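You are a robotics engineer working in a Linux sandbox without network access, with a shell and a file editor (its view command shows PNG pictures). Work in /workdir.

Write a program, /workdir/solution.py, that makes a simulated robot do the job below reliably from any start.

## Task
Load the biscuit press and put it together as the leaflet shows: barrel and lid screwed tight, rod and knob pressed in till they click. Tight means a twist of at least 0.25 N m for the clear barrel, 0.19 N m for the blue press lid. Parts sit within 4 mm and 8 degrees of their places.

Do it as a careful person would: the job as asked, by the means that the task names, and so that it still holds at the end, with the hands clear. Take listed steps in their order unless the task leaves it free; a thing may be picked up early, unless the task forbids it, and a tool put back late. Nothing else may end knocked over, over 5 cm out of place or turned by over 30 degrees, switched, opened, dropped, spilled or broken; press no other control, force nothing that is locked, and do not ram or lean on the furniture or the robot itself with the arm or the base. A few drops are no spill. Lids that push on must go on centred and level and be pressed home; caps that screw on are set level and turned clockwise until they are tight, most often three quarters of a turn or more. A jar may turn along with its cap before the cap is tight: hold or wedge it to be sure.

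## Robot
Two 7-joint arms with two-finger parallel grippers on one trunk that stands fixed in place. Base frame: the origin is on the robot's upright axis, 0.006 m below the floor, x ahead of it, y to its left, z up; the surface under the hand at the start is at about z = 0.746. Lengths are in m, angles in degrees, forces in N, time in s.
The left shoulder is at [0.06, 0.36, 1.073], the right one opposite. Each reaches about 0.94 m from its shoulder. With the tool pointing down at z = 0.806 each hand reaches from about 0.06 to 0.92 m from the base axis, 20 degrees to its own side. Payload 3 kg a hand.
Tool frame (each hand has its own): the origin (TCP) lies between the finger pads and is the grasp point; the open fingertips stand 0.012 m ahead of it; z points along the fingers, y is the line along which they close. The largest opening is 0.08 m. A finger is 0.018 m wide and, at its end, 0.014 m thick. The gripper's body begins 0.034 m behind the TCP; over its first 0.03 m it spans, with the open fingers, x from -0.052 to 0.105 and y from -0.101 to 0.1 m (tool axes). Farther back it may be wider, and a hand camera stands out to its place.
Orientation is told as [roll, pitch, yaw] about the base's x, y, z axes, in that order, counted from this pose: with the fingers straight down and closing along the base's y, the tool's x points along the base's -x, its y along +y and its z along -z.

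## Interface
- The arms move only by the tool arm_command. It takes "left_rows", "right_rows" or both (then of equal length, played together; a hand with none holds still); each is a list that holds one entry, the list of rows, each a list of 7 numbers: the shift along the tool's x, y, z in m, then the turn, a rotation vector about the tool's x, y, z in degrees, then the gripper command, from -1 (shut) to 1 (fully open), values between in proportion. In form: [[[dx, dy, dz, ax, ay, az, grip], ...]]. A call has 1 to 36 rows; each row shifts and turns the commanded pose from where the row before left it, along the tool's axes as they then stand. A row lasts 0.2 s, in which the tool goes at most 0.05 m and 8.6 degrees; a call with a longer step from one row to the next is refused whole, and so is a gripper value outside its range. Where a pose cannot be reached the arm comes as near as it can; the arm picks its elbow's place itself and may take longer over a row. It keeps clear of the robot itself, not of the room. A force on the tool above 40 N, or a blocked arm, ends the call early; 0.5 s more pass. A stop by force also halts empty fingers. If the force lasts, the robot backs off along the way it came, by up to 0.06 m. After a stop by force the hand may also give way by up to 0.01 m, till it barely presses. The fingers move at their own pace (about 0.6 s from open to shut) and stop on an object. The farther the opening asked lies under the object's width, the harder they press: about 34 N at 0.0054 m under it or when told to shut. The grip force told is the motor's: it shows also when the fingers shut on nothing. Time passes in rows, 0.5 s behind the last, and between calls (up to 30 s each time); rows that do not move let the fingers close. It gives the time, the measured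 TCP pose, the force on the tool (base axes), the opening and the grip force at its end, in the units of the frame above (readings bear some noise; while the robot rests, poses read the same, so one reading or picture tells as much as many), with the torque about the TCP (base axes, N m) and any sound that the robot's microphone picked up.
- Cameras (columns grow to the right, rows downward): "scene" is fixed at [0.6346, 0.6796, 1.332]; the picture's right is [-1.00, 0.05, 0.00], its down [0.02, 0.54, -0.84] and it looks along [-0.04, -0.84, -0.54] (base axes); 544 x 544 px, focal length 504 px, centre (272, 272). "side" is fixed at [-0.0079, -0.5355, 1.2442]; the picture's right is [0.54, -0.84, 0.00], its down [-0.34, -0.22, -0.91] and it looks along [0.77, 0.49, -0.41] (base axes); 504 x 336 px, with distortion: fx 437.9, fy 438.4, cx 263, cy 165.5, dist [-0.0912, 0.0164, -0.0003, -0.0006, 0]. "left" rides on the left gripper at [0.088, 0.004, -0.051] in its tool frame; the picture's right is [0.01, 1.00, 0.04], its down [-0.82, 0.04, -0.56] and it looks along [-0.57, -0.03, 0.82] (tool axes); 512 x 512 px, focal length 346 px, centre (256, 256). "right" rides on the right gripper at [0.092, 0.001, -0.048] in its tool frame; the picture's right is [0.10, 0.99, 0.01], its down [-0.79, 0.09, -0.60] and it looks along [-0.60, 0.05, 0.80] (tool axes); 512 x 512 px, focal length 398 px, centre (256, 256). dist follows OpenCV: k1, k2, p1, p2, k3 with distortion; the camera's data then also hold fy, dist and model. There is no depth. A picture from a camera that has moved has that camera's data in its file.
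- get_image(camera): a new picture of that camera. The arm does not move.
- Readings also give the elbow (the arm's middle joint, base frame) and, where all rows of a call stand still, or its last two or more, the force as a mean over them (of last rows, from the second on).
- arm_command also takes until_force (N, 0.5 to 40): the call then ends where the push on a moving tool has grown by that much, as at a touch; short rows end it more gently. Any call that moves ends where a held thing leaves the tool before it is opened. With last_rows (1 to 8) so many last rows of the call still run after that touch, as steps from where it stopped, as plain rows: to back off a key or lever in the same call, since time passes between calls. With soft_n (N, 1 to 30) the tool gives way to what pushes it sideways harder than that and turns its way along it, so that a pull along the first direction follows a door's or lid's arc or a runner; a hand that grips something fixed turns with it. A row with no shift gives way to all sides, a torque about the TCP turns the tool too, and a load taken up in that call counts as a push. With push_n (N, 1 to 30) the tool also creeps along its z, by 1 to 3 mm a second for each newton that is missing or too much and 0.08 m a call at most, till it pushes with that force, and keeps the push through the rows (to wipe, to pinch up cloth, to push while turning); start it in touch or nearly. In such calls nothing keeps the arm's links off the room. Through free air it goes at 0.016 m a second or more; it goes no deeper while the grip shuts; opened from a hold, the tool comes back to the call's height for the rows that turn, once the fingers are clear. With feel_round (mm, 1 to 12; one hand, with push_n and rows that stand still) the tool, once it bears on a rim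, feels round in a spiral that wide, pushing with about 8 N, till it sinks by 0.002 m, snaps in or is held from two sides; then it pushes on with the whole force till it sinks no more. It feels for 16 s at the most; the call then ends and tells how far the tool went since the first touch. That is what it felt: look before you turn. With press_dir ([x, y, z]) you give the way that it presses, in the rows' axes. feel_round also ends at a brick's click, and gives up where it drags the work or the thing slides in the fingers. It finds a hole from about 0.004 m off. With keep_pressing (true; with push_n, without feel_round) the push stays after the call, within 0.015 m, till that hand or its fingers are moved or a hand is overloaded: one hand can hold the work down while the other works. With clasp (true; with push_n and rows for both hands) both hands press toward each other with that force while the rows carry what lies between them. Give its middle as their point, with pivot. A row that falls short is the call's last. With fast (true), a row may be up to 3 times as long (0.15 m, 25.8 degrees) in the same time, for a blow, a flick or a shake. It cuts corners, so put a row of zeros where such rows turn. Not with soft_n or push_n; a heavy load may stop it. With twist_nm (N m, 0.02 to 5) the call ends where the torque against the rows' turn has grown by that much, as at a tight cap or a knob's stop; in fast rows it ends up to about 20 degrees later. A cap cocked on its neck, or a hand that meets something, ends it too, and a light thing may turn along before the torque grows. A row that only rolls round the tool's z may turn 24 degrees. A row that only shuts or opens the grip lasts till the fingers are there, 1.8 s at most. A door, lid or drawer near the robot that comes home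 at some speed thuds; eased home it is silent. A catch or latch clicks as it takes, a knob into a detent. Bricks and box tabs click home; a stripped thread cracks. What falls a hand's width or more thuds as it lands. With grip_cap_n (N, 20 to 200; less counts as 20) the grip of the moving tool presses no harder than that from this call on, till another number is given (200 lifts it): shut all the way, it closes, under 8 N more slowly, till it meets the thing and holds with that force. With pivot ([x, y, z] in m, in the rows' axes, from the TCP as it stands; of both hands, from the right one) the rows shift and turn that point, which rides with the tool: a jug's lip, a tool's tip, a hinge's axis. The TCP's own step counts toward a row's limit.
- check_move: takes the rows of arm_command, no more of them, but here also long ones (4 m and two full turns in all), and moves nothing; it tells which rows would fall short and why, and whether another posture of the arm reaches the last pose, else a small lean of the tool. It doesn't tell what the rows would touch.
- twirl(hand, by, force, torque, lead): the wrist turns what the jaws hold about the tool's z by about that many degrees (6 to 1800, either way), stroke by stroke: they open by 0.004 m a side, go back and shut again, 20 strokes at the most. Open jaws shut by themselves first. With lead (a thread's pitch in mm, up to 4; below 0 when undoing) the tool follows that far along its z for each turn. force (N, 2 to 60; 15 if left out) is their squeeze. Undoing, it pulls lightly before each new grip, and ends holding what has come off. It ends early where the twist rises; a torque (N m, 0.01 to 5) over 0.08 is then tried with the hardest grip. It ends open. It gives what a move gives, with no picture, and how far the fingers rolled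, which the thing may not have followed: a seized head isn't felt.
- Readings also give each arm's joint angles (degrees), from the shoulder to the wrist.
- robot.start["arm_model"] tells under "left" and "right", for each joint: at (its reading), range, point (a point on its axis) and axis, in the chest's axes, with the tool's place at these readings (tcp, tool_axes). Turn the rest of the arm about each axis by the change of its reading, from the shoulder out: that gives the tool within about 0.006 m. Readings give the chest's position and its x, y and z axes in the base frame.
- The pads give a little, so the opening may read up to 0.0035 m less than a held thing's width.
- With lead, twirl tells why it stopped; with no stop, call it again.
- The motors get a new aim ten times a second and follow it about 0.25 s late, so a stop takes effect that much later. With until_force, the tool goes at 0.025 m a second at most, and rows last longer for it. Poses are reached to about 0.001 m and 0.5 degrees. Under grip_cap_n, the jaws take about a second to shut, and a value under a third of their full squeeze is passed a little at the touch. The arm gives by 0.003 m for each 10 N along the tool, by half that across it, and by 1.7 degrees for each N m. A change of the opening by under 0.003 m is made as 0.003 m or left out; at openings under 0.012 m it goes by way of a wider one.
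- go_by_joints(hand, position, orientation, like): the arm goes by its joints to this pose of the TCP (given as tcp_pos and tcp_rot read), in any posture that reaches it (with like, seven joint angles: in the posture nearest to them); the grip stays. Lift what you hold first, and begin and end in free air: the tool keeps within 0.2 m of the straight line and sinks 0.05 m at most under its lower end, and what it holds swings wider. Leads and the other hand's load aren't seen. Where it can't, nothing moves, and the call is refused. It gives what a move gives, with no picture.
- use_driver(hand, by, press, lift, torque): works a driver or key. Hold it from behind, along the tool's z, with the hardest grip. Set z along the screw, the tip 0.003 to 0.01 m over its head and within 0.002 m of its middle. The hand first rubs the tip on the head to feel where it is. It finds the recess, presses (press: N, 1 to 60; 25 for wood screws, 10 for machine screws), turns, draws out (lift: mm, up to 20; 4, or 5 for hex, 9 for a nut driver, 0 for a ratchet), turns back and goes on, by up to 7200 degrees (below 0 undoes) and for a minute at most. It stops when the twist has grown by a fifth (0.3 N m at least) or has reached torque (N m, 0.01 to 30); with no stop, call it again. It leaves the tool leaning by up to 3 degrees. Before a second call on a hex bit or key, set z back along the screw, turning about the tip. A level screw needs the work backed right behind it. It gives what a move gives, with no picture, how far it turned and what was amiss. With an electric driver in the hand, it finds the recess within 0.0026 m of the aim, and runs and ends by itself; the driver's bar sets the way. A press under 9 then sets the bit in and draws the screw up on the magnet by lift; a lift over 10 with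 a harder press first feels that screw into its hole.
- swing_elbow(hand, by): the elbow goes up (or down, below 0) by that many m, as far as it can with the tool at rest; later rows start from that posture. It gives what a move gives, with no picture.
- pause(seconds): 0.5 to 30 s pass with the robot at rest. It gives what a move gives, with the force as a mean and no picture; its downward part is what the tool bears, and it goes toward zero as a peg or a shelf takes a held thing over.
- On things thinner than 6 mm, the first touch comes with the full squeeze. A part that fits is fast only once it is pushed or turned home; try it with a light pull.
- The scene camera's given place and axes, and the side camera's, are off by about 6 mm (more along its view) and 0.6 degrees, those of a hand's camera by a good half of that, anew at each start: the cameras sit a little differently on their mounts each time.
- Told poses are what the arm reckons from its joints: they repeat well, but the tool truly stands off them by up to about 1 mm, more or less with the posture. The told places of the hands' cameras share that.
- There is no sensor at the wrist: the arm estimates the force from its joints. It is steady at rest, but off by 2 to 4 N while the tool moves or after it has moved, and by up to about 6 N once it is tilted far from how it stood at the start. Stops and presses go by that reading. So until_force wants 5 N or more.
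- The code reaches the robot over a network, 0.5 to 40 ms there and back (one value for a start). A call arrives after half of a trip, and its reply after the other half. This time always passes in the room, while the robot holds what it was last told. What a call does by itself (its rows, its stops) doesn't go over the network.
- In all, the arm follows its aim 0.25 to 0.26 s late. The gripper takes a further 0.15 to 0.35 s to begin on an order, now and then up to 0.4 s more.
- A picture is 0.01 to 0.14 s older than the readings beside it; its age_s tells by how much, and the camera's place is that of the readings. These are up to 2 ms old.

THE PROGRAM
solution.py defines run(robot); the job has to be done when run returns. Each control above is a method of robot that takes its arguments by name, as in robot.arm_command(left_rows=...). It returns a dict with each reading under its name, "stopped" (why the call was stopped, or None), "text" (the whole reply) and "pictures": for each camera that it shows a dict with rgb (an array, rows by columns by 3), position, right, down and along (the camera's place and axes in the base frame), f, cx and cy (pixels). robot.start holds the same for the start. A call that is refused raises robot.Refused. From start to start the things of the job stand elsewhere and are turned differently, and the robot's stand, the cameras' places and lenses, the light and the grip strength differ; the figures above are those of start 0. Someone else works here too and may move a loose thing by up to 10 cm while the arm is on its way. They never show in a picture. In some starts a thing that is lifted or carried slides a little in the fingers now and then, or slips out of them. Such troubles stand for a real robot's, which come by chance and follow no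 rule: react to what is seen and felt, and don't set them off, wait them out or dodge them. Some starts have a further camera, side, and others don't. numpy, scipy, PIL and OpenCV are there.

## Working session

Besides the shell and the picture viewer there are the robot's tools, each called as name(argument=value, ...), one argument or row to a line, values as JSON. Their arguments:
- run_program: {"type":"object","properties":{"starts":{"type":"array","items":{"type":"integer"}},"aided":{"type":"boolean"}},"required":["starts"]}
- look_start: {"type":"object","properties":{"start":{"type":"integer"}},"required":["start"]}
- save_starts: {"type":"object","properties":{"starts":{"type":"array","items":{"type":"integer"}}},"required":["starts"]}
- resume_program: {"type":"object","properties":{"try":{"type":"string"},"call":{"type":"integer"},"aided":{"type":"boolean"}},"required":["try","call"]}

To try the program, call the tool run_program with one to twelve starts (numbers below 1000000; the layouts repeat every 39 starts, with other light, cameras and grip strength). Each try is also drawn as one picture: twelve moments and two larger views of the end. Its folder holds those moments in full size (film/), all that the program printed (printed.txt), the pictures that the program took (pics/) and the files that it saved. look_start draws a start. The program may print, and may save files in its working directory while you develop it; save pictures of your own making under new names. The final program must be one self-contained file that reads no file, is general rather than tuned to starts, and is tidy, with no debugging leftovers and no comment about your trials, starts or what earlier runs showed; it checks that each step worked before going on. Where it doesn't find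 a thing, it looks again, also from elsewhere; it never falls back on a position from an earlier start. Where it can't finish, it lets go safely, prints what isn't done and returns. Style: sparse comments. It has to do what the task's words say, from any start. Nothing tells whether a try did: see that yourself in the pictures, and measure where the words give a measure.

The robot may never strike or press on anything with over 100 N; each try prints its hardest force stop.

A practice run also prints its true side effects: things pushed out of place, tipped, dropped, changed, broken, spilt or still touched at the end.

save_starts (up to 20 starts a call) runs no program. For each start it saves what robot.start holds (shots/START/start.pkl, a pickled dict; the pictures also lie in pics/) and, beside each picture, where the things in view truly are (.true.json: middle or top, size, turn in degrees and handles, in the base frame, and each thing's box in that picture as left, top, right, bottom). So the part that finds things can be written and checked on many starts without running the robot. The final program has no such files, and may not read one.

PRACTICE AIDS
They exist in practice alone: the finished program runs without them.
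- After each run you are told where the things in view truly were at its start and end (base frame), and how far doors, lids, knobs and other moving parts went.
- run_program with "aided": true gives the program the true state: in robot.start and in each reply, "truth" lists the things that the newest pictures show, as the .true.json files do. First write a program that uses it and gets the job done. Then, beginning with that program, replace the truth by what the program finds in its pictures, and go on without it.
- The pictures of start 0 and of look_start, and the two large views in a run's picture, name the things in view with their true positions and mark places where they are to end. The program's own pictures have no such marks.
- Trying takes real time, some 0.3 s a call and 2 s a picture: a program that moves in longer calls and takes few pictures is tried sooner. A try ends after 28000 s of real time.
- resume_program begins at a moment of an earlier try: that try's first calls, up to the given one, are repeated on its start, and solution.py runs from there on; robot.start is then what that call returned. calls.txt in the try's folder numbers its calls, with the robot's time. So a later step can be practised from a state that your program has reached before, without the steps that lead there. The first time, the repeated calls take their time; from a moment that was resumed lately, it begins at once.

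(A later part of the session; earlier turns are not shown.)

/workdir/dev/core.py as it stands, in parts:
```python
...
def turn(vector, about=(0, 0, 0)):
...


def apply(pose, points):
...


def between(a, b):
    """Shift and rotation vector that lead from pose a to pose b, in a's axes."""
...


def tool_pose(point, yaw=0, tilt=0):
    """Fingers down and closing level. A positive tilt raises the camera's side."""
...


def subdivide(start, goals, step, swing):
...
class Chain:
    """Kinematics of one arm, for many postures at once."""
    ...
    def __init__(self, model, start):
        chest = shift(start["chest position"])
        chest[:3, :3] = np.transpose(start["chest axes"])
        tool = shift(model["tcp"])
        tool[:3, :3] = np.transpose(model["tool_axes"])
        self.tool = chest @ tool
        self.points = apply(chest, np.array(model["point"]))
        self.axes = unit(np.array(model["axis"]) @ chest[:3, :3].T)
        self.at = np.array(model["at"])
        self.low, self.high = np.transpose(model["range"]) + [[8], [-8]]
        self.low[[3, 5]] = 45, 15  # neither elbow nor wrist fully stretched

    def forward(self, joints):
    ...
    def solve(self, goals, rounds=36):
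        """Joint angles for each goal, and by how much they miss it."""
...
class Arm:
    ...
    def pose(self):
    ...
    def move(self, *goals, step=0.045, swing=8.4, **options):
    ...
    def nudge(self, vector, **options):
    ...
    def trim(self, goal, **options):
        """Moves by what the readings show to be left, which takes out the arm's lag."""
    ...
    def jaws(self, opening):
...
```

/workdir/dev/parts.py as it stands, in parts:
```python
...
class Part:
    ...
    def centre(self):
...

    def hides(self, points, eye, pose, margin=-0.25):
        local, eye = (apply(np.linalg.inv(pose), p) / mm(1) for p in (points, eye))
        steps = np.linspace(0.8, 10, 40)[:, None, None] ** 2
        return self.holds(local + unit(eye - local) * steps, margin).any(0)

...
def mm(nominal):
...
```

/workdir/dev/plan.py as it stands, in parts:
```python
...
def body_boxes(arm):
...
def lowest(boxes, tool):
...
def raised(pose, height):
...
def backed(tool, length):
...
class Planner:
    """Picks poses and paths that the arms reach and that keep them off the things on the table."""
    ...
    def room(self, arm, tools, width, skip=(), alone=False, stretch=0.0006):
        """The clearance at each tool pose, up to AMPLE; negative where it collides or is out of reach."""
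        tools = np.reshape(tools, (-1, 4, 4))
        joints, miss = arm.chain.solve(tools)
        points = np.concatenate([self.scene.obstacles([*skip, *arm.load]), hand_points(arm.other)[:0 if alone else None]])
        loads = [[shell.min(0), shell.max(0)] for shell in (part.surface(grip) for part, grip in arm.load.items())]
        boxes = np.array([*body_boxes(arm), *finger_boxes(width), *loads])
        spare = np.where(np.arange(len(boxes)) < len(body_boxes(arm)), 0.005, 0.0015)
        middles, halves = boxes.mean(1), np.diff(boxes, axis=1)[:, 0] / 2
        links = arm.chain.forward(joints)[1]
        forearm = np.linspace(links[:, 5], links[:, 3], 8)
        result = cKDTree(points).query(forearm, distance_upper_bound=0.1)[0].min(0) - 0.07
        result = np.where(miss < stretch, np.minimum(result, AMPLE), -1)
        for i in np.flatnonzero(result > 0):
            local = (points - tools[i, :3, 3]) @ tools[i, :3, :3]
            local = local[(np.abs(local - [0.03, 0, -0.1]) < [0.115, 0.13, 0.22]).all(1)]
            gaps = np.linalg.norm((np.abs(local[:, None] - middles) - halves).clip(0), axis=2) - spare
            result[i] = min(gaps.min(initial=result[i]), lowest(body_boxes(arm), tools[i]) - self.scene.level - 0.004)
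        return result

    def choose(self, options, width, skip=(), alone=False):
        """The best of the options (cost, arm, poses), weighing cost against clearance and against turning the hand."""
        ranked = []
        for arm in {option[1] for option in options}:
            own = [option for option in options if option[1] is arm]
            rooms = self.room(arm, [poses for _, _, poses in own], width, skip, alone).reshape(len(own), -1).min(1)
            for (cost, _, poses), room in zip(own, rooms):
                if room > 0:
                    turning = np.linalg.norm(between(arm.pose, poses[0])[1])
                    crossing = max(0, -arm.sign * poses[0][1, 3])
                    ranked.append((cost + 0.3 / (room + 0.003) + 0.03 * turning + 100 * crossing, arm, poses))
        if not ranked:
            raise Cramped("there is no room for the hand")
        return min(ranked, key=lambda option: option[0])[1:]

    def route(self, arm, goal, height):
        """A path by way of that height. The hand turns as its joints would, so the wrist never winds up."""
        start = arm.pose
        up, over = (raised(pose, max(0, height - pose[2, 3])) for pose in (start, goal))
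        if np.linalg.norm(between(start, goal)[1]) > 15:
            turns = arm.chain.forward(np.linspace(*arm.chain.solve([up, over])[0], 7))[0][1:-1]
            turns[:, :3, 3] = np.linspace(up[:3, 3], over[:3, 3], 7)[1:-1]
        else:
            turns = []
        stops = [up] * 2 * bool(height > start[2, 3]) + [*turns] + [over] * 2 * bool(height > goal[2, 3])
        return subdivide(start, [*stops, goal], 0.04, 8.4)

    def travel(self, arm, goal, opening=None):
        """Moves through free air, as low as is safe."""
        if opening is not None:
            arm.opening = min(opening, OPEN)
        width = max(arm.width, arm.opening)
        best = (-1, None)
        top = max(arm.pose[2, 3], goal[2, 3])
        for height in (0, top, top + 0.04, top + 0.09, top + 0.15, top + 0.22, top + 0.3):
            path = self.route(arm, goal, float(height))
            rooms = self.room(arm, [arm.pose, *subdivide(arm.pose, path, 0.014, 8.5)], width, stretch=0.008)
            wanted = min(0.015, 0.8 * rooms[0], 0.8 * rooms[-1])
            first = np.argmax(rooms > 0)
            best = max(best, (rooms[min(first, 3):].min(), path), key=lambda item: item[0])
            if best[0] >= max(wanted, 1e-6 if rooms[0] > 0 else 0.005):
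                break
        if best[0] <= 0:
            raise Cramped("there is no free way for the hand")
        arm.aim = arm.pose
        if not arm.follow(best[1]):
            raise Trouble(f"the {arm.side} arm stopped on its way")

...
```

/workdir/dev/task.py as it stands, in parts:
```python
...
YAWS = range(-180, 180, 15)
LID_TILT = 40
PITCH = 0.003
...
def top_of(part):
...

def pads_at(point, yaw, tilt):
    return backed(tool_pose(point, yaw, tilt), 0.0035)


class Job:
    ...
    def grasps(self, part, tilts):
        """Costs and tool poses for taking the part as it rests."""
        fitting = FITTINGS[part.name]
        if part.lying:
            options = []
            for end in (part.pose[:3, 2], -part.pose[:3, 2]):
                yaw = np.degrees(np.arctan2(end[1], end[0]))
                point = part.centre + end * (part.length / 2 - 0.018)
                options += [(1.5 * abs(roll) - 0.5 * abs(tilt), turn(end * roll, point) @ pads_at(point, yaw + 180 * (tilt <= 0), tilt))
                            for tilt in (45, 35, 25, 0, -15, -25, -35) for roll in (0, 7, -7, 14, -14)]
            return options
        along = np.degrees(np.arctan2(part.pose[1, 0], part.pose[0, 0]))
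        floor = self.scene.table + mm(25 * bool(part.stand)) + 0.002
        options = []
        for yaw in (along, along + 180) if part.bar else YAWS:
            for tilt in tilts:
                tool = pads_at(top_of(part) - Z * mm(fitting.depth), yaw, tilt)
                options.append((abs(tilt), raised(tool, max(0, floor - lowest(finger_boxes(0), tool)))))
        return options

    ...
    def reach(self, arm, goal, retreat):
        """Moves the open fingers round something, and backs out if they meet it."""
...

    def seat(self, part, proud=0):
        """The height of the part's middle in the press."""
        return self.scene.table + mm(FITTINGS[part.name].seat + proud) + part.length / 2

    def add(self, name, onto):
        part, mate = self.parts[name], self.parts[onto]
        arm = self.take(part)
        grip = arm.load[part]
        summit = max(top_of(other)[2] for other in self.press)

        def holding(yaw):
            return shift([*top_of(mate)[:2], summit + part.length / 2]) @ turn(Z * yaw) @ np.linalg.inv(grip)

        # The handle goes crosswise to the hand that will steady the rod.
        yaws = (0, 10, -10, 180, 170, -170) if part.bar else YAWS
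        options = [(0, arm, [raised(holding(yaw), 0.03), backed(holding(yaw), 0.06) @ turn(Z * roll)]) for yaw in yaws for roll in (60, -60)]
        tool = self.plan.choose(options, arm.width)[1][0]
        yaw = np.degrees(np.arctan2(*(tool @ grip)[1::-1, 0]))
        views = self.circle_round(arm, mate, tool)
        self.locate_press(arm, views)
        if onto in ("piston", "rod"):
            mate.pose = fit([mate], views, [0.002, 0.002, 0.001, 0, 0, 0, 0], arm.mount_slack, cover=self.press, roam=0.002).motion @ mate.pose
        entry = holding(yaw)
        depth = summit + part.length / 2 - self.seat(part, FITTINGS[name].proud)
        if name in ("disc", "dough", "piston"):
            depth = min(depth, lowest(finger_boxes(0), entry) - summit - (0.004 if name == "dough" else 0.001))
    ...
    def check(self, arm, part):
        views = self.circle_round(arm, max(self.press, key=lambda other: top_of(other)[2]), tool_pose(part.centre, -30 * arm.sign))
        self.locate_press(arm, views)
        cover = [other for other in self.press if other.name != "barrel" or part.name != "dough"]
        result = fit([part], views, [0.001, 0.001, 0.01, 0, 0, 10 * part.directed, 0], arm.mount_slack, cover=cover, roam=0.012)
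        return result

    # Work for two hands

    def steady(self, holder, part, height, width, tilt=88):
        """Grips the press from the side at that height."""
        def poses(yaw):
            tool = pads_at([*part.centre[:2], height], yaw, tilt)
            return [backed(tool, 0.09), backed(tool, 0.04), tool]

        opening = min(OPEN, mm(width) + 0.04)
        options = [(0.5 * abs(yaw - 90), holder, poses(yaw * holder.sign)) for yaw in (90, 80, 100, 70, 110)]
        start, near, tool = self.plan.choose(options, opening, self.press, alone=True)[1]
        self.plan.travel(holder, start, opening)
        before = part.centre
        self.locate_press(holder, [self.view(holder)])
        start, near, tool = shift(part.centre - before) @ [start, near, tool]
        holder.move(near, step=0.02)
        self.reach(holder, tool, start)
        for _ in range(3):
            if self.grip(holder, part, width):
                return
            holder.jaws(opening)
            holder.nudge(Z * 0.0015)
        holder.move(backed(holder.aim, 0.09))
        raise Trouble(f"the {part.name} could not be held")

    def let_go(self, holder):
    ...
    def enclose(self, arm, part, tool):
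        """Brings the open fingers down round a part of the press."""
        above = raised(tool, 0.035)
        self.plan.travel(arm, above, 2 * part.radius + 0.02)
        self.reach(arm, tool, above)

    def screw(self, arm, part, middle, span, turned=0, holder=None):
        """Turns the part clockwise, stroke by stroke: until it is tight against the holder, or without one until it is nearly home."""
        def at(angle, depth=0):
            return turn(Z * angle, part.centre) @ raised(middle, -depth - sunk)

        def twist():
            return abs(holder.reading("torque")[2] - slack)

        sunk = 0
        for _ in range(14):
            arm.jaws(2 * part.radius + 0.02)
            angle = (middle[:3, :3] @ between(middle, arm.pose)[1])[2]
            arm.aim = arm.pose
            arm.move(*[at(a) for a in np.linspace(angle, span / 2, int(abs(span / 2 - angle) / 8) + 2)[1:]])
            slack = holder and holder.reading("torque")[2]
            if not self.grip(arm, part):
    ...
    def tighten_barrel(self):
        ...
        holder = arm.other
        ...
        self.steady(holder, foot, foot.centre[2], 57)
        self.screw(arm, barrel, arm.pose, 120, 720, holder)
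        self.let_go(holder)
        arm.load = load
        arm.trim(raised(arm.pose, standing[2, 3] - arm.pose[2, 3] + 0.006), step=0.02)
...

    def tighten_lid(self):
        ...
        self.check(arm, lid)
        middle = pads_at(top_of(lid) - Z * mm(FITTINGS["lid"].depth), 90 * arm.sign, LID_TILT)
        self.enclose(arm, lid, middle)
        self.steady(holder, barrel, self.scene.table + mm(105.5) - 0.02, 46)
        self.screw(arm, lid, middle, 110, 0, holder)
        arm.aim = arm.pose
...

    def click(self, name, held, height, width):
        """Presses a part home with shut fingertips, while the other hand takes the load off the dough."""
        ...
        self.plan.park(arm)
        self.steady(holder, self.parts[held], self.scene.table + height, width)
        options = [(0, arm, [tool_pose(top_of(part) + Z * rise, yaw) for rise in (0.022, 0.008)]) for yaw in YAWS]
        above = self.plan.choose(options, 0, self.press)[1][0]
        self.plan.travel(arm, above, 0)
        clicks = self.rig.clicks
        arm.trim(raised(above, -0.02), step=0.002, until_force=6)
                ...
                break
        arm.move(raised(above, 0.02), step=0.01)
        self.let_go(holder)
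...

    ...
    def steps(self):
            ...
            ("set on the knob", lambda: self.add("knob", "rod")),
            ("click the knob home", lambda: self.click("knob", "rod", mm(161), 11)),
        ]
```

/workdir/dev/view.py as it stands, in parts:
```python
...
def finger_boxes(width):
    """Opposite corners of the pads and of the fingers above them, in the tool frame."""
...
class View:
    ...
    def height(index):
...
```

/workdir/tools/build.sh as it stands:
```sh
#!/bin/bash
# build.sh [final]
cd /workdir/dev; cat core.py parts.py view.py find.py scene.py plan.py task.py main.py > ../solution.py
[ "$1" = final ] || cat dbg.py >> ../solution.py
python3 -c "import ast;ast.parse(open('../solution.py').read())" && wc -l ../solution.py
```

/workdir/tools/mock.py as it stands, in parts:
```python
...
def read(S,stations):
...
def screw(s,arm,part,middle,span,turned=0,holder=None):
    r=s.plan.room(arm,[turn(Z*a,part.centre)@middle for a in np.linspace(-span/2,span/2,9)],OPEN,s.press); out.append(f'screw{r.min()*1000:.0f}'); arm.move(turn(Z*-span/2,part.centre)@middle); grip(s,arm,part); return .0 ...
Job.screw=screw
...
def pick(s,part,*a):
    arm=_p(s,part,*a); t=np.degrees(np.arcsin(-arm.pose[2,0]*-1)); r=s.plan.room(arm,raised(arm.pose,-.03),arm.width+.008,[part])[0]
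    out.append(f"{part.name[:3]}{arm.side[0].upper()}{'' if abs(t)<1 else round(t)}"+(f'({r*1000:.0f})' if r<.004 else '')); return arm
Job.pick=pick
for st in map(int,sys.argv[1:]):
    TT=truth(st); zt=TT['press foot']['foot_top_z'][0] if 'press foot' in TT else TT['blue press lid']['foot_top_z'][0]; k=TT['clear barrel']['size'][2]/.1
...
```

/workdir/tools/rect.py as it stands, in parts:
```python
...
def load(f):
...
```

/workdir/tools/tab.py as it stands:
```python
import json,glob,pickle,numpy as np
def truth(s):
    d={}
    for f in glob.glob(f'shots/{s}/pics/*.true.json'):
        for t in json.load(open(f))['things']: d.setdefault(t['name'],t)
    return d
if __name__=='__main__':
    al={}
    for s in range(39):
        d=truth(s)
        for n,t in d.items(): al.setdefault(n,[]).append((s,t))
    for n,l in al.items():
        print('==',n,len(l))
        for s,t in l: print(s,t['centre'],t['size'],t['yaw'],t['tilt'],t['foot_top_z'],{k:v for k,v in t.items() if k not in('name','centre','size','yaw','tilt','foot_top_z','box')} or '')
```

```bash
cd /workdir && python3 - <<'E'
s=open('dev/plan.py').read()
a=s.index("        loads = [["); b=s.index("        middles, halves")
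s=s[:a]+'''        boxes = np.concatenate([finger_boxes(width), body_boxes(arm)])
        spare = np.where(np.arange(len(boxes)) < 4, 0.0015, 0.005)
'''+s[b:]
s=s.replace('''            result[i] = min(gaps.min(initial=result[i]), lowest(body_boxes(arm), tools[i]) - self.scene.level - 0.004)
''','''            result[i] = min(gaps.min(initial=result[i]), lowest(body_boxes(arm), tools[i]) - self.scene.level - 0.004,
                            *[part.gaps(local, grip).min(initial=1) for part, grip in arm.load.items()])
''')
open('dev/plan.py','w').write(s)
s=open('dev/parts.py').read()
s=s.replace('''    def hides(''','''    def gaps(self, points, pose):
        """How far the points lie outside the part's bounds."""
        x, y, z = np.abs(apply(np.linalg.inv(pose), points)).T
        spread = np.hypot((x - mm(self.bar[0] - 7)).clip(0) if self.bar else x, y)
        return np.hypot((spread - self.radius).clip(0), (z - self.length / 2).clip(0))

    def hides(''')
open('dev/parts.py','w').write(s)
s=open('dev/task.py').read()
s=s.replace("self.screw(arm, barrel, arm.pose, 120, 720, holder)","self.screw(arm, barrel, arm.pose, 80, 720, holder)")
open('dev/task.py','w').write(s)
E
export OMP_NUM_THREADS=1; python3 tools/mock.py $(seq 0 2 38) > /tmp/a.txt 2>&1 & python3 tools/mock.py $(seq 1 2 38) > /tmp/b.txt 2>&1; wait; cat /tmp/a.txt /tmp/b.txt | sort -n | cut -c1-230
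```

```text
              ~~~~~~~~~~~~~~^^^^^
         ~~~~^^
    S.clutter=np.concatenate(pts); S.bare=(S.CELLS[:,0]>.33)&(abs(S.CELLS[:,1])<.6)
    self.scene.read(stations)
    try: step()
    ~~~~~~~~~~~~~~~^^^^^^^^^^
  File "/workdir/tools/mock.py", line 31, in read
  File "/workdir/tools/mock.py", line 50, in <module>
  File "dev/task.py", line 53, in survey
  if not self.rig.command(**{f"{self.side}_rows": [rows]}, **options):
0 fooR-20 disL barL-15 barL screw25 screw10 douL pisL rodL lidR40 screw-1000 colR hanR knoR10 FAIL[click the knob home: there is no room for the hand @['<module>', '<lambda>', 'click']] | 449s 267c 125p cpu11
Traceback (most recent call last):
ValueError: need at least one array to concatenate
dev/core.py:159: UserWarning: Gimbal lock detected. Setting third angle to zero since it is not possible to uniquely determine all angles.
1 fooR-10 disL barR45 barR screw25 screw14 douL10 pisL-10 rodL lidR40 screw-1000 colR FAIL[slip on the handle: there is no room for the hand @['pick', 'pick', 'choose_grasp']] | 400s 233c 110p cpu10
2 fooR disL barL25 barL screw25 screw8 douR pisR10 rodL lidL40 screw-1000 colR FAIL[slip on the handle: there is no room for the hand @['pick', 'pick', 'choose_grasp']] | 408s 232c 110p cpu10
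3 fooR disL barL35 barL screw25 screw8 douR pisR rodR lidL40 screw-1000 FAIL[slip on the collar: there is no free way for the hand @['pick', 'locate', 'circle_round']] | 372s 216c 103p cpu10
4 fooR disL barL-25 barL screw25 screw8 douL pisR-10 rodL lidR40 screw-1000 colR hanR knoR-20 | 461s 275c 125p cpu11
5 fooL disL barR35 barR screw25 screw9 douL pisL rodL lidR40 screw-1000 colL10 hanR knoR | 478s 278c 125p cpu11
6 fooL-10 disL barL45 barL screw25 screw10 douL pisL rodL lidL40 screw-1000 colR hanR knoL FAIL[click the knob home: there is no room for the hand @['<module>', '<lambda>', 'click']] | 466s 270c 125p cpu11
7 fooR10 disL barR-15 barR screw25 screw12 douL pisR rodR lidR40 screw-1000 colR hanR knoR | 480s 276c 125p cpu11
8 fooR disL barR45 barR screw25 screw12 douL pisL10 rodL lidR40 FAIL[screw the lid tight: there is no free way for the hand @['<module>', 'tighten_lid', 'enclose']] | 377s 207c 102p cpu10
9 fooL disL barL-15 barL screw25 screw9 douL pisR rodL lidR40 screw-1000 FAIL[slip on the collar: there is no free way for the hand @['pick', 'locate', 'circle_round']] | 383s 217c 103p cpu10
10 fooR disL barL35 barL screw25 screw10 douL10 pisR rodR lidR40 screw-1000 colR hanR knoR-20 FAIL[click the knob home: there is no room for the hand @['<module>', '<lambda>', 'click']] | 443s 267c 125p cpu11
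11 fooL disL10 barL35 barL screw25 screw1 douL pisL rodL lidR40 screw-1000 FAIL[slip on the collar: there is no free way for the hand @['pick', 'pick', 'park']] | 369s 214c 103p cpu11
13 fooL disL barL45 barL-10 barL-10 FAIL[set in the barrel: the barrel cannot be taken @['<module>', '<lambda>', 'add']] | 172s 107c 67p cpu6
15 fooR disL barR-15(0) barR screw25 screw10 douR pisR rodR lidR40 screw-1000 colR10 hanR knoR | 486s 274c 125p cpu11
17 fooR40(3) disL barL-15 barL screw25 screw13 douL pisR rodR lidR40 screw-1000 colR hanR knoR | 466s 273c 125p cpu12
19 fooR disL barL45 barL screw25 screw11 douL pisL-10 rodL lidR40 screw-1000 FAIL[slip on the collar: there is no free way for the hand @['pick', 'pick', 'park']] | 369s 214c 103p cpu10
21 fooR-10 disL barR25 FAIL[set in the barrel: there is no room for the hand @['add', 'take', 'set_down']] | 136s 83c 61p cpu4
23 fooL disL barL35 barL screw25 screw8 douL pisL rodL lidL40 screw-1000 FAIL[slip on the collar: there is no free way for the hand @['pick', 'locate', 'circle_round']] | 394s 217c 103p cpu9
25 fooL disL barL barL screw25 screw6 douL pisL10 rodL lidL40 screw-1000 colL hanL knoL | 453s 274c 125p cpu10
27 fooL disL barL-25 barL screw25 screw8 douL pisR rodL lidR40 screw-1000 colL-10 hanR-28(2) knoR | 477s 277c 125p cpu11
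29 fooL disL barL-15 barL screw25 screw11 douL pisL rodL lidR40 screw-1000 colL hanL knoR | 471s 275c 125p cpu11
31 fooL disL10 barL35 barL screw25 screw11 douL pisL rodL lidR40 screw-1000 colL hanR knoL | 480s 277c 125p cpu11
33 fooR10 disL barR25 barR screw25 screw11 douL pisR rodR lidR40 FAIL[screw the lid tight: there is no free way for the hand @['<module>', 'tighten_lid', 'enclose']] | 346s 204c 102p cpu9
35 fooL disL barR35 barR screw25 screw11 douL pisR rodL lidR40 screw-1000 FAIL[slip on the collar: there is no free way for the hand @['pick', 'locate', 'circle_round']] | 375s 217c 103p cpu9
37 fooR disL barR35 FAIL[set in the barrel: there is no free way for the hand @['add', 'take', 'set_down']] | 138s 83c 61p cpu4
```

```bash
cd /workdir && python3 - <<'E'
import pickle
exec(open('dev/core.py').read())
s=pickle.load(open('shots/16/start.pkl','rb'))
np.set_printoptions(precision=0,suppress=True,linewidth=200)
c=Chain(s['arm_model']['left'],s)
ys=np.arange(20,170,20); j,m=c.solve([tool_pose([.48,0,.86],y,40) for y in ys])
for y,a,b in zip(ys,j,m): print(y,a,round(b*1000,1))
ys=np.arange(-180,180,15)
for p in ([.48,0,.86],[.52,.22,.82],[.62,.1,.82],[.42,-.05,.9]):
  print(p,'  yaw -180..165')
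  for t in (-65,-55,-45,-28,-10,0,10,20,30,40,55,75,88):
    j,m=c.solve([tool_pose(p,y,t) for y in ys]); print(f'{t:4}',''.join('.' if b>6e-4 else '#' if abs(a[4])<100 and a[5]>25 else '+' for a,b in zip(j,m)))
E
```

```text
20 [ 13.  34.  20. 107.  21.  69.  40.] 0.0
40 [ 10.  29.  22. 116.  33.  56.  47.] 0.0
60 [  9.  25.  23. 125.  48.  43.  52.] 0.0
80 [ 12.  21.  24. 130.  68.  30.  53.] 0.0
100 [ 20.  20.  20. 132.  94.  19.  49.] 0.0
120 [ 42.  19.   2. 129. 125.  15.  41.] 17.4
140 [ -16.   32.   49.  129. -135.   16.  -67.] 0.0
160 [  12.   21.   26.  131. -120.   20.  -52.] 0.0
[0.48, 0, 0.86]   yaw -180..165
 -65 ######+++...........####
 -55 #######++..........#####
 -45 #######++..........#####
 -28 ######+.....+......#####
 -10 ######+++++++###....####
   0 #################...####
  10 +#################..++++
  20 +################++.....
  30 +#################+.....
  40 ##################++.+++
  55 +##################++.++
  75 ++######....######+++..+
  88 ++#####.....######+++..+
[0.52, 0.22, 0.82]   yaw -180..165
 -65 ########++...++#....####
 -55 ########++...+......####
 -45 ########+++.........####
 -28 #######+.............###
 -10 #####+++.......++....###
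   0 +++++++++++++++++++...++
  10 ...++############+++....
  20 ..++##############++....
  30 .++################++...
  40 +++#################+.+.
  55 +++#################+...
  75 +++#################+...
  88 +++#################++..
[0.62, 0.1, 0.82]   yaw -180..165
 -65 ..######++..+...........
 -55 .#######++..............
 -45 ########+++..........###
 -28 #######......+#......###
 -10 ########+++++####....###
   0 ##################...###
  10 +##################..+++
  20 .+#################+....
  30 .+#################+....
  40 +##################++..+
  55 ++#######....#######++.+
  75 +++####........####++...
  88 +++####........####++...
[0.42, -0.05, 0.9]   yaw -180..165
 -65 ######++......##...#####
 -55 ######++.....+#....#####
 -45 #######+..........######
 -28 ######+....+#......#####
 -10 #######+++#####....#####
   0 ################...#####
  10 #################...++##
  20 ##################.....+
  30 ##################+....+
  40 ##################+...++
  55 ##################++..++
  75 +#######...#######++..++
  88 +######....#######++..++
```

```bash
cd /workdir && python3 - <<'E'
s=open('dev/core.py').read()
s=s.replace("self.low[[3, 5]] = 45, 15  # neither elbow nor wrist fully stretched","self.low[3], self.low[4], self.high[4] = 42, -125, 125  # elbow not quite stretched, wrist not flipped")
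open('dev/core.py','w').write(s)
s=open('dev/plan.py').read()
s=s.replace("negative where it collides or is out of reach.","negative where it collides or is out of reach, and the postures.").replace("        return result\n","        return result, joints\n")
s=s.replace('''            rooms = self.room(arm, [poses for _, _, poses in own], width, skip, alone).reshape(len(own), -1).min(1)
            for (cost, _, poses), room in zip(own, rooms):
''','''            rooms, joints = self.room(arm, [poses for _, _, poses in own], width, skip, alone)
            strains = 0.3 * (np.abs(joints[:, 4]) - 45).clip(0) + 0.6 * (10 - joints[:, 5]).clip(0)
            for (cost, _, poses), room, strain in zip(own, rooms.reshape(len(own), -1).min(1), strains.reshape(len(own), -1).max(1)):
''').replace("ranked.append((cost + 0.3","ranked.append((cost + strain + 0.3").replace("width, stretch=0.008)","width, stretch=0.008)[0]")
open('dev/plan.py','w').write(s)
s=open('dev/task.py').read()
s=s.replace("(45, 35, 25, 0, -15, -25, -35)","(45, 36, 0, -15, -25, -35)")
s=s.replace('''def steady(self, holder, part, height, width, tilt=88):''','def steady(self, holder, part, height, width, yaws=(90, 80, 100, 70, 110), tilts=(88,), back=0):')
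s=s.replace('''        def poses(yaw):
            tool = pads_at([*part.centre[:2], height], yaw, tilt)
''','''        def poses(yaw, tilt):
            tool = backed(pads_at([*part.centre[:2], height], yaw * holder.sign, tilt), back)
''').replace("[(0.5 * abs(yaw - 90), holder, poses(yaw * holder.sign)) for yaw in (90, 80, 100, 70, 110)]","[(0.7 * abs(yaw - yaws[0]) + 3 * abs(tilt - tilts[0]), holder, poses(yaw, tilt)) for yaw in yaws for tilt in tilts]")
s=s.replace("90 * arm.sign, LID_TILT)","68 * arm.sign, LID_TILT)").replace("mm(105.5) - 0.02, 46)","mm(105.5) - 0.02, 46, (100, 90, 110, 120), (88, 83))").replace("lid, middle, 110, 0, holder","lid, middle, 80, 0, holder")
s=s.replace("        self.let_go(holder)\n        arm.nudge(Z * 0.04, step=0.015)","        arm.move(raised(middle, 0.04), step=0.015)\n        self.let_go(holder)")
s=s.replace("for _ in range(14):\n            arm.jaws(2","for _ in range(18):\n            arm.jaws(2")
s=s.replace("def click(self, name, held, height, width):","def click(self, name, held, height, width, **hold):").replace("self.scene.table + height, width)","self.scene.table + height, width, **hold)").replace("mm(161), 11))","mm(161), 11, tilts=(92,), back=0.002))")
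open('dev/task.py','w').write(s)
s=open('tools/mock.py').read()
s=s.replace("pts=[]","pts=[np.zeros((0,3))]").replace("80 if 0","").replace("OPEN,s.press);","OPEN,s.press)[0];").replace("[part])[0]\n","[part])[0][0]\n")
s=s.replace("for st in map(","""_t=Planner.travel
def travel(s,arm,goal,opening=None):
    try: _t(s,arm,goal,opening)
    except Cramped:
        e=lambda p:np.round([*p[:3,3]*1000,*Rotation.from_matrix((p@turn(Y*180))[:3,:3]).as_euler('xyz',degrees=True)]).astype(int)
        print('   ',st,arm.side,e(arm.pose),e(goal),''.join('!' if r<-.5 else 'x' if r<=0 else '.' for r in s.room(arm,[arm.pose,*s.route(arm,goal,max(arm.pose[2,3],goal[2,3])+.15)],max(arm.width,arm.opening),stretch=.008)[0])); raise
Planner.travel=travel
for st in map(""")
open('tools/mock.py','w').write(s)
E
cat > tools/mockall.sh <<'E'
export OMP_NUM_THREADS=1; python3 -W ignore tools/mock.py $(seq 0 2 38) > /tmp/a.txt 2>&1 & python3 -W ignore tools/mock.py $(seq 1 2 38) > /tmp/b.txt 2>&1; wait; cat /tmp/a.txt /tmp/b.txt | sort -n > /tmp/mock.txt; grep -E 'FAIL|^ |screw-|Error' /tmp/mock.txt | cut -c1-230
E
bash tools/mockall.sh
```

```text
1 fooR-10 disL barR45 barR screw25 screw14 douL10 pisL-10 rodL lidR40 screw10 colR FAIL[slip on the handle: there is no room for the hand @['pick', 'pick', 'choose_grasp']] | 408s 233c 110p cpu10
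2 fooR disL barL35 barL screw25 screw8 douR pisR rodL lidL40 screw8 colR FAIL[slip on the handle: there is no room for the hand @['pick', 'pick', 'choose_grasp']] | 413s 233c 110p cpu10
    8 left [ 400   88 1004    0    0  -30] [401  90 918   0  40  68] ..............................x
8 fooR disL barL45 barL screw25 screw12 douL pisL rodL lidR40 FAIL[screw the lid tight: there is no free way for the hand @['tighten_lid', 'enclose', 'travel']] | 351s 203c 102p cpu9
11 fooL disL barL36 barL screw25 screw-2 douL pisL rodL lidR40 screw4 colL hanL knoL-20 | 465s 273c 125p cpu11
14 fooR disL barL barL screw25 screw11 douL FAIL[load the dough: there is no room for the hand @['<lambda>', 'add', 'circle_round']] | 217s 131c 74p cpu5
    17 right [ 872  -79  782    0   40 -120] [447  18 765   0  40 113] .!!!!!....................................
17 fooR40 FAIL[stand the foot: there is no free way for the hand @['stand_foot', 'set_down', 'travel']] | 55s 43c 39p cpu2
    24 left [ 728   54  793    0   36 -119] [505 238 836   0 -54 120] ........................!!!...
24 fooR disL barL36 FAIL[set in the barrel: there is no free way for the hand @['take', 'set_down', 'travel']] | 134s 82c 61p cpu4
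30 fooR disL FAIL[set in the barrel: there is no room for the hand @['pick', 'pick', 'choose_grasp']] | 121s 76c 58p cpu3
    32 left [496   0 998   0   0 -30] [497   2 911   0  40  68] ..............................x
32 fooR disL barL35 barL screw25 screw10 douL pisR rodL lidR40 FAIL[screw the lid tight: there is no free way for the hand @['tighten_lid', 'enclose', 'travel']] | 351s 204c 102p cpu9
    33 left [472  32 995   0   0 -30] [473  34 909   0  40  68] ..............................x
33 fooR disL barR-15 barR screw25 screw11 douL pisR rodR lidR40 FAIL[screw the lid tight: there is no free way for the hand @['tighten_lid', 'enclose', 'travel']] | 346s 204c 102p cpu9
34 fooR disL barR-25 barR screw25 screw7 douL pisR rodR lidR40 screw7 colR FAIL[slip on the handle: there is no room for the hand @['pick', 'pick', 'choose_grasp']] | 397s 233c 110p cpu10
38 fooL disL barL36 barL screw25 screw7 douL pisL rodL lidL40 screw7 colR hanL-10 knoR FAIL[click the knob home: there is no room for the hand @['<module>', '<lambda>', 'click']] | 453s 269c 125p cpu11
```

```bash
cd /workdir && python3 - <<'E'
s=open('dev/plan.py').read()
s=s.replace("strains = 0.3 * (np.abs(joints[:, 4]) - 45).clip(0) + 0.6 * (10 - joints[:, 5]).clip(0)","strains = (np.abs(joints[:, 4:] - [0, 90, -45]) - [45, 80, 125]).clip(0) @ [0.3, 0.6, 0.5]")
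a=s.index("    def route("); b=s.index("    def travel(")
s=s[:a]+'''    def route(self, arm, goal, height, straight=True):
        """A path by way of that height. The hand turns as its joints would, so the wrist never winds up."""
        start = arm.pose
        ends = [raised(pose, max(0, height - pose[2, 3])) for pose in (start, goal)]
        joints, miss = arm.chain.solve(ends)
        stops = arm.chain.forward(np.linspace(*joints, 7 if np.linalg.norm(between(start, goal)[1]) > 15 else 2))[0]
        for i in (0, -1):
            if miss[i] < 0.002:
                stops[i] = ends[i]
        if straight:
            stops[:, :3, 3] = np.linspace(stops[0, :3, 3], stops[-1, :3, 3], len(stops))
        first = [stops[0]] * 2 if height > start[2, 3] else []
        last = [stops[-1]] * 2 if height > goal[2, 3] else []
        return subdivide(start, [*first, *stops[1:-1], *last, goal], 0.04, 8.4)

'''+s[b:]
s=s.replace('''        for height in (0, top, top + 0.04, top + 0.09, top + 0.15, top + 0.22, top + 0.3):
            path = self.route(arm, goal, float(height))
''','''        for straight, extra in itertools.product((True, False), (-1, 0, 0.04, 0.09, 0.15, 0.22, 0.3)):
            path = self.route(arm, goal, top + extra, straight)
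''')
open('dev/plan.py','w').write(s)
s=open('dev/task.py').read()
s=s.replace("LID_TILT = 40","LID_TILT = 43").replace("        above = raised(tool, 0.035)\n        self.plan.travel(arm, above, 2","        above = raised(tool, max(0.035, self.summit() - tool[2, 3] - 0.015))\n        self.plan.travel(arm, above, 2")
s=s.replace("summit = max(top_of(other)[2] for other in self.press)\n","summit = self.summit()\n").replace('''    def seat(self''','''    def summit(self):
        return max(top_of(part)[2] for part in self.press)

    def seat(self''')
s=s.replace("arm.move(raised(middle, 0.04), step=0.015)","arm.move(middle, raised(middle, 0.06), step=0.02)")
s=s.replace('''        options = [(0, arm, [tool_pose(top_of(part) + Z * rise, yaw) for rise in (0.022, 0.008)]) for yaw in YAWS]
        above = self.plan.choose(options, 0, self.press)[1][0]
        self.plan.travel(arm, above, 0)
''','''        # Turned askew to the holder, the hand passes beside the holder's camera.
        options = [(0, arm, [tool_pose(top_of(part) + Z * 0.022, heading(-holder.pose[:3, 2]) + askew)]) for askew in (42, -42)]
        above = self.plan.choose(options, 0, self.press, alone=True)[1][0]
        self.plan.travel(arm, raised(above, 0.03), 0)
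        arm.trim(above, step=0.015)
''').replace("arm.move(raised(above, 0.02), step=0.01)","arm.move(raised(above, 0.04), step=0.015)")
s=s.replace('''def pads_at''','''def heading(vector):
    return np.degrees(np.arctan2(vector[1], vector[0]))


def pads_at''').replace("np.degrees(np.arctan2(end[1], end[0]))","heading(end)").replace("np.degrees(np.arctan2(part.pose[1, 0], part.pose[0, 0]))","heading(part.pose[:3, 0])").replace("np.degrees(np.arctan2(*(tool @ grip)[1::-1, 0]))","heading((tool @ grip)[:3, 0])")
open('dev/task.py','w').write(s)
E
tools/build.sh; OMP_NUM_THREADS=1 python3 -W ignore tools/mock.py 8 14 17 24 38 | cut -c1-200
```

```text
1360 ../solution.py
8 fooR disL barL45 barL screw25 screw12 douL pisL rodL lidR43 screw10 colR hanR knoL | 483s 277c 125p cpu13
14 fooR disL barR barR screw25 screw11 douL pisR rodR lidR43 screw8 colL40 FAIL[slip on the handle: there is no room for the hand @['pick', 'pick', 'choose_grasp']] | 410s 233c 110p cpu10
    17 right [ 872  -79  782    0   40 -120] [447  18 765   0  40 113] .!!!!!....................................
17 fooR40 FAIL[stand the foot: there is no free way for the hand @['stand_foot', 'set_down', 'travel']] | 55s 43c 39p cpu2
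24 fooR disL barL36 barL screw25 screw10 douR pisR rodL lidL43 screw10 colL hanL10 knoR-20 | 479s 276c 125p cpu12
38 fooL disL barL36 barL screw25 screw7 douL pisL rodL lidL43 screw7 colR hanL-10 knoR | 480s 277c 125p cpu11
```

run_program(
  starts=[133,121,124],
  aided=true,
)

```text
start 133: the program ran to its end; ended at 414 s after 257 calls; force stops 0; side effects: none; picture: runs/028_start133/film.png
truly, at the start (base frame, m): press foot middle [0.724, 0.114, 0.751], turned -169.0 degrees; star disc middle [0.714, 0.332, 0.771], turned 99.0 degrees; chilled dough log middle [0.577, 0.252, 0.779], turned 159.0 degrees; white piston middle [0.751, -0.004, 0.753], turned 1.0 degrees; red dosing collar middle [0.818, 0.127, 0.748], turned 150.0 degrees; black cross handle middle [0.611, -0.076, 0.746], turned 46.0 degrees; clear barrel middle [0.62, 0.065, 0.763], turned 179.0 degrees; piston rod middle [0.71, 0.259, 0.789], turned 79.0 degrees; blue press lid middle [0.625, -0.228, 0.752], turned -152.0 degrees; blue end knob middle [0.846, 0.197, 0.748], turned 145.0 degrees; parts holder middle [0.711, 0.299, 0.754], turned -92.0 degrees; biscuit chimney middle [0.729, 0.545, 0.757], turned -101.0 degrees; biscuit fence middle [0.872, 0.474, 0.762], turned -52.0 degrees; biscuit fence middle [0.929, 0.4, 0.762], turned -52.0 degrees; biscuit tree middle [0.9, 0.528, 0.776], turned -52.0 degrees; press leaflet middle [0.984, 0.056, 0.861], turned -106.0 degrees
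truly, at the end (base frame, m): press foot middle [0.375, -0.041, 0.751], turned -171.0 degrees; star disc middle [0.375, -0.041, 0.752], turned 82.0 degrees; chilled dough log middle [0.461, 0.063, 0.757], turned 157.0 degrees; white piston middle [0.751, -0.004, 0.753], turned 1.0 degrees; red dosing collar middle [0.818, 0.127, 0.748], turned 150.0 degrees; black cross handle middle [0.611, -0.076, 0.746], turned 46.0 degrees; clear barrel middle [0.375, -0.041, 0.804], turned -163.0 degrees; piston rod middle [0.71, 0.259, 0.789], turned 79.0 degrees; blue press lid middle [0.625, -0.228, 0.752], turned -152.0 degrees; blue end knob middle [0.846, 0.197, 0.748], turned 145.0 degrees; parts holder middle [0.711, 0.299, 0.754], turned -92.0 degrees
6.7 -38.9 873.7] [0.1 0.3 61.6] F [0.8 -0.1 -0.1] Tz -0.02 -0.2 w [60.8] 0.0 
STEP load the dough
 > add 245 dough barrel
 > pick 245 dough
  . 246 park/travel r 12 397.0 [425.9 -431.3 1089.7] [0.4 20.4 -0.4] F [1.5 0.3 0.4] Tz -0.03 -0.2 w [60.8] 0.0 
  . 247 circle_round/travel l 18 401.4 [578.4 252.4 870.3] [0.0 0.1 45.1] F [0.4 -1.3 1.6] Tz 0.02 -0.09 w [80.0] 0.0 
  . 249 locate/circle_round l 6 403.1 [578.8 252.2 870.0] [0.3 0.1 -45.1] F [0.2 1.3 0.6] Tz 0.09 -0.1 w [80.0] 0.0 
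  fit locate dough [248, 250] at [578.0 252.0 778.2] moved [0.0 -0.1 -0.7] err [1.0 -0.0 -0.8] grow 0.3% mount [-0.7 0.2 -0.4] [-0.01 -0.01 -0.00] score 0.69
  . 251 pick/travel l 1 404.8 [577.3 251.8 841.9] [-0.4 -0.1 -45.0] F [0.8 -0.3 1.2] Tz 0.07 -0.2 w [55.0] 0.1 
  . 252 reach/trim l 7 406.8 [577.6 252.5 811.0] [0.0 0.0 -44.9] F [-0.1 -0.6 2.6] Tz 0.08 -0.18 w [55.0] 0.1 
  . 253 grip/jaws l 1 408.7 [577.5 252.3 811.0] [0.0 0.0 -44.9] F [0.2 -0.8 0.6] Tz 0.03 -0.18 w [30.2] 11.5 !! {'stopped': 'stopped in row 1 (left hand): the held thing left the tool; the commanded pose is now the measured one'}
  . 254 pick/grip l 3 410.5 [577.6 252.3 811.3] [0.1 0.0 -44.9] F [-0.2 -0.6 2.2] Tz 0.0 -0.18 w [31.7] 4.1 
  . 256 pick/nudge l 3 411.7 [577.3 252.2 840.9] [0.1 0.0 -44.9] F [-0.1 0.1 -1.4] Tz -0.11 -0.17 w [31.6] 4.1 
  . 257 circle_round/travel l 12 413.9 [459.0 80.4 940.6] [-0.3 -1.3 -98.0] F [1.1 1.6 0.7] Tz 0.04 -0.23 w [30.3] 0.0 !! {'stopped': 'stopped in row 8 (left hand): the held thing left the tool; the commanded pose is now the measured one', 'heard': 'thud'}
 < add 257 TROUBLE the left arm stopped on its way
CRASH Traceback (most recent call last):
  File "solution.py", line 1357, in run
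    try: _run(Spy(robot))
         ~~~~^^^^^^^^^^^^
  File "solution.py", line 1308, in run
    step()
    ~~~~^^
  File "solution.py", line 1291, in <lambda>
    ("load the dough", lambda: self.add("dough", "barrel")),
                               ~~~~~~~~^^^^^^^^^^^^^^^^^^^
  File "solution.py", line 1346, in w
    try: return f(s, *a, **k)
                ~^^^^^^^^^^^^
  File "solution.py", line 1090, in add
    views = self.circle_round(arm, mate, tool)
  File "solution.py", line 912, in circle_round
    self.plan.travel(arm, poses[0], opening)
    ~~~~~~~~~~~~~~~~^^^^^^^^^^^^^^^^^^^^^^^^
  File "solution.py", line 824, in travel
    raise Trouble(f"the {arm.side} arm stopped on its way")
<run_path>.Trouble: the left arm stopped on its way

END k 1.0080 table 0.7386 cpu 40

start 121: the program ran to its end; ended at 85 s after 77 calls; force stops 0; side effects: none; picture: runs/028_start121/film.png
truly, at the start (base frame, m): press foot middle [0.624, -0.004, 0.744], turned -52.0 degrees; star disc middle [0.648, 0.161, 0.765], turned 80.0 degrees; chilled dough log middle [0.723, -0.02, 0.772], turned -152.0 degrees; white piston middle [0.805, -0.073, 0.746], turned -26.0 degrees; red dosing collar middle [0.652, -0.173, 0.74], turned 143.0 degrees; black cross handle middle [0.791, -0.197, 0.739], turned 103.0 degrees; clear barrel middle [0.769, 0.066, 0.756], turned -115.0 degrees; piston rod middle [0.645, 0.091, 0.783], turned -122.0 degrees; blue press lid middle [0.497, -0.12, 0.745], turned -4.0 degrees; blue end knob middle [0.819, 0.012, 0.741], turned -142.0 degrees; parts holder middle [0.647, 0.132, 0.747], turned -93.0 degrees
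truly, at the end (base frame, m): press foot middle [0.624, -0.004, 0.744], turned -52.0 degrees; star disc middle [0.648, 0.161, 0.765], turned 80.0 degrees; chilled dough log middle [0.723, -0.02, 0.772], turned -152.0 degrees; white piston middle [0.805, -0.073, 0.746], turned -26.0 degrees; red dosing collar middle [0.652, -0.173, 0.74], turned 143.0 degrees; black cross handle middle [0.791, -0.197, 0.739], turned 103.0 degrees; clear barrel middle [0.769, 0.066, 0.756], turned -115.0 degrees; piston rod middle [0.645, 0.091, 0.783], turned -122.0 degrees; blue press lid middle [0.497, -0.12, 0.745], turned -4.0 degrees; blue end knob middle [0.819, 0.012, 0.741], turned -142.0 degrees; parts holder middle [0.647, 0.132, 0.747], turned -93.0 degrees
 [1.1 0.2 -2.6] err [-0.4 3.2 -5.4] grow -2.5% mount [2.8 -2.0 -3.6] [0.02 -0.07 0.01] score 0.63
  fit read collar [59, 65] at [651.8 -170.3 740.1] moved [-0.7 -2.8 2.4] err [-0.2 2.7 0.1] grow -2.8% mount [2.4 -1.1 -7.4] [0.15 0.03 0.13] score 0.75
  fit read foot [59, 65] at [622.3 -0.6 743.1] moved [-2.7 -0.6 1.8] err [-1.7 3.4 -0.9] grow 0.2% mount [3.2 -1.6 -6.4] [0.01 0.05 0.05] score 0.80
  fit read handle [65, 71] at [788.7 -192.2 738.0] moved [-1.3 -2.2 1.3] err [-2.3 4.8 -1.0] grow -3.5% mount [4.4 -0.8 -6.2] [0.10 0.02 0.04] score 0.66
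  fit read rod [53, 59] at [644.3 92.2 783.2] moved [-3.2 -0.3 3.7] err [-0.7 1.2 0.2] grow 1.0% mount [-0.1 -0.2 -0.3] [-0.00 0.03 0.04] score 0.31
  fit read barrel [53, 59] at [766.3 68.6 754.1] moved [-1.2 1.1 1.3] err [-2.7 2.6 -1.9] grow 0.7% mount [2.7 -1.4 -3.7] [0.15 0.03 -0.18] score 0.49
STEP stand the foot
  . 74 touch_table/travel r 18 80.8 [496.0 -2.5 757.0] [-0.3 0.1 44.8] F [-1.6 0.5 -0.5] Tz 0.0 -0.13 w [0.0] 18.3 
  . 75 stand_foot/touch_table r 18 83.2 [496.1 -2.2 743.8] [-0.3 0.1 44.9] F [0.1 0.9 1.0] Tz 0.02 -0.14 w [0.0] 17.9 !! {'stopped': 'stopped in row 9 (right hand):'}
  . 76 touch_table/nudge r 1 83.9 [496.1 -2.2 743.8] [-0.2 0.1 44.9] F [-1.3 -0.6 5.4] Tz 0.05 -0.14 w [0.0] 18.8 
  . 77 stand_foot/touch_table r 1 85.4 [496.3 0.7 758.2] [0.3 0.0 44.9] F [0.0 1.5 -1.5] Tz 0.0 -0.15 w [0.0] 17.8 
 > pick 77 foot
 < pick 77 TROUBLE there is no room for the hand
 > pick 77 foot
 < pick 77 TROUBLE there is no room for the hand
CRASH Traceback (most recent call last):
  File "solution.py", line 1357, in run
    try: _run(Spy(robot))
         ~~~~^^^^^^^^^^^^
  File "solution.py", line 1308, in run
    step()
    ~~~~^^
  File "solution.py", line 1278, in stand_foot
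    arm = self.take(foot)
  File "solution.py", line 1065, in take
    arm = self.pick(part)
  File "solution.py", line 1346, in w
    try: return f(s, *a, **k)
                ~^^^^^^^^^^^^
  File "solution.py", line 995, in pick
    _, arm, (tool, _) = self.choose_grasp(part, tilts, self.arms)
                        ~~~~~~~~~~~~~~~~~^^^^^^^^^^^^^^^^^^^^^^^^
  File "solution.py", line 992, in choose_grasp
    return width + 0.007, *self.plan.choose(options, width + 0.007, [part])
                           ~~~~~~~~~~~~~~~~^^^^^^^^^^^^^^^^^^^^^^^^^^^^^^^^
  File "solution.py", line 787, in choose
    raise Cramped("there is no room for the hand")
<run_path>.Cramped: there is no room for the hand

END k 1.0186 table 0.7318 cpu 32

start 124: the program ran to its end; ended at 103 s after 81 calls; force stops 0; side effects: none; picture: runs/028_start124/film.png
truly, at the start (base frame, m): press foot middle [0.523, -0.253, 0.744], turned 25.0 degrees; star disc middle [0.655, 0.011, 0.764], turned -131.0 degrees; chilled dough log middle [0.74, 0.126, 0.772], turned -38.0 degrees; white piston middle [0.791, -0.181, 0.745], turned -24.0 degrees; red dosing collar middle [0.626, -0.344, 0.74], turned -168.0 degrees; black cross handle middle [0.603, -0.157, 0.739], turned -135.0 degrees; clear barrel middle [0.789, -0.04, 0.756], turned 118.0 degrees; piston rod middle [0.615, -0.058, 0.782], turned 46.0 degrees; blue press lid middle [0.688, -0.24, 0.744], turned -121.0 degrees; blue end knob middle [0.604, -0.404, 0.741], turned 34.0 degrees; parts holder middle [0.637, -0.022, 0.747], turned -122.0 degrees; biscuit chimney middle [0.674, 0.306, 0.749], turned -121.0 degrees; biscuit fence middle [0.795, 0.185, 0.755], turned -69.0 degrees; biscuit fence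 middle [0.761, 0.275, 0.755], turned -69.0 degrees; red lollipop middle [0.857, 0.187, 0.769], turned -69.0 degrees; biscuit rack middle [0.805, 0.24, 0.739], turned -69.0 degrees
truly, at the end (base frame, m): press foot middle [0.523, -0.253, 0.744], turned 25.0 degrees; star disc middle [0.655, 0.011, 0.764], turned -131.0 degrees; chilled dough log middle [0.74, 0.126, 0.772], turned -38.0 degrees; white piston middle [0.791, -0.181, 0.745], turned -24.0 degrees; red dosing collar middle [0.626, -0.344, 0.74], turned -168.0 degrees; black cross handle middle [0.603, -0.157, 0.739], turned -135.0 degrees; clear barrel middle [0.789, -0.04, 0.756], turned 118.0 degrees; piston rod middle [0.615, -0.058, 0.782], turned 46.0 degrees; blue press lid middle [0.688, -0.24, 0.744], turned -121.0 degrees; blue end knob middle [0.604, -0.404, 0.741], turned 34.0 degrees; parts holder middle [0.637, -0.022, 0.747], turned -122.0 degrees; biscuit chimney middle [0.674, 0.306, 0.749], turned -121.0 degrees; press leaflet middle [0.968, -0.169, 0.871], turned -99.0 degrees
ead handle [59, 65] at [599.5 -154.4 738.9] moved [-0.5 3.1 -0.2] err [-3.5 2.6 -0.1] grow -3.8% mount [-0.9 1.1 0.6] [-0.10 0.21 -0.33] score 0.56
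  fit read rod [53, 59] at [837.9 -368.7 779.4] moved [0.4 1.3 -2.6] err [222.9 -310.7 -2.6] grow 0.9% mount [-0.2 -0.1 -0.1] [0.06 -0.04 -0.02] score 0.31
  fit read barrel [59, 65] at [787.2 -39.7 755.6] moved [-5.3 -2.2 0.4] err [-1.8 0.3 -0.4] grow 0.6% mount [-2.0 0.1 -0.1] [0.04 0.11 -0.26] score 0.55
STEP stand the foot
  . 74 touch_table/travel r 18 92.5 [350.3 -72.3 761.3] [0.3 0.0 0.2] F [-0.4 -0.2 -0.7] Tz 0.07 0.11 w [0.0] 27.4 
  . 75 stand_foot/touch_table r 18 95.5 [351.0 -72.7 742.7] [0.2 0.0 0.2] F [-1.4 -1.2 -0.7] Tz -0.01 0.09 w [0.0] 26.8 !! {'stopped': 'stopped in row 12 (right hand)'}
  . 76 touch_table/nudge r 1 96.2 [350.9 -72.7 742.6] [0.2 0.0 0.2] F [-2.2 -1.7 5.2] Tz -0.04 0.09 w [0.0] 27.0 
  . 77 stand_foot/touch_table r 1 97.0 [351.7 -72.3 760.2] [0.1 0.1 -0.3] F [-2.0 1.4 -2.8] Tz 0.02 0.07 w [0.0] 26.7 
 > pick 77 foot
  . 78 circle_round/travel r 12 101.0 [521.5 -251.5 807.9] [-0.2 0.0 15.2] F [-2.8 -0.1 -1.4] Tz 0.11 0.09 w [79.6] 0.1 
  . 80 locate/circle_round r 6 102.8 [521.6 -251.0 807.5] [0.1 0.2 105.4] F [-1.6 2.1 -0.2] Tz 0.09 0.09 w [79.6] 0.0 
  fit locate foot [79, 81] at [522.5 -253.0 743.4] moved [1.5 -0.4 0.0] err [-0.5 -0.0 -0.6] grow 0.3% mount [-2.9 -0.1 0.2] [0.01 0.10 0.00] score 0.73
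 < pick 81 TROUBLE there is no room for the hand
 > pick 81 foot
 < pick 81 TROUBLE there is no room for the hand
CRASH Traceback (most recent call last):
  File "solution.py", line 1357, in run
    try: _run(Spy(robot))
         ~~~~^^^^^^^^^^^^
  File "solution.py", line 1308, in run
    step()
    ~~~~^^
  File "solution.py", line 1278, in stand_foot
    arm = self.take(foot)
  File "solution.py", line 1065, in take
    arm = self.pick(part)
  File "solution.py", line 1346, in w
    try: return f(s, *a, **k)
                ~^^^^^^^^^^^^
  File "solution.py", line 995, in pick
    _, arm, (tool, _) = self.choose_grasp(part, tilts, self.arms)
                        ~~~~~~~~~~~~~~~~~^^^^^^^^^^^^^^^^^^^^^^^^
  File "solution.py", line 992, in choose_grasp
    return width + 0.007, *self.plan.choose(options, width + 0.007, [part])
                           ~~~~~~~~~~~~~~~~^^^^^^^^^^^^^^^^^^^^^^^^^^^^^^^^
  File "solution.py", line 787, in choose
    raise Cramped("there is no room for the hand")
<run_path>.Cramped: there is no room for the hand

END k 1.0212 table 0.7306 cpu 43
```

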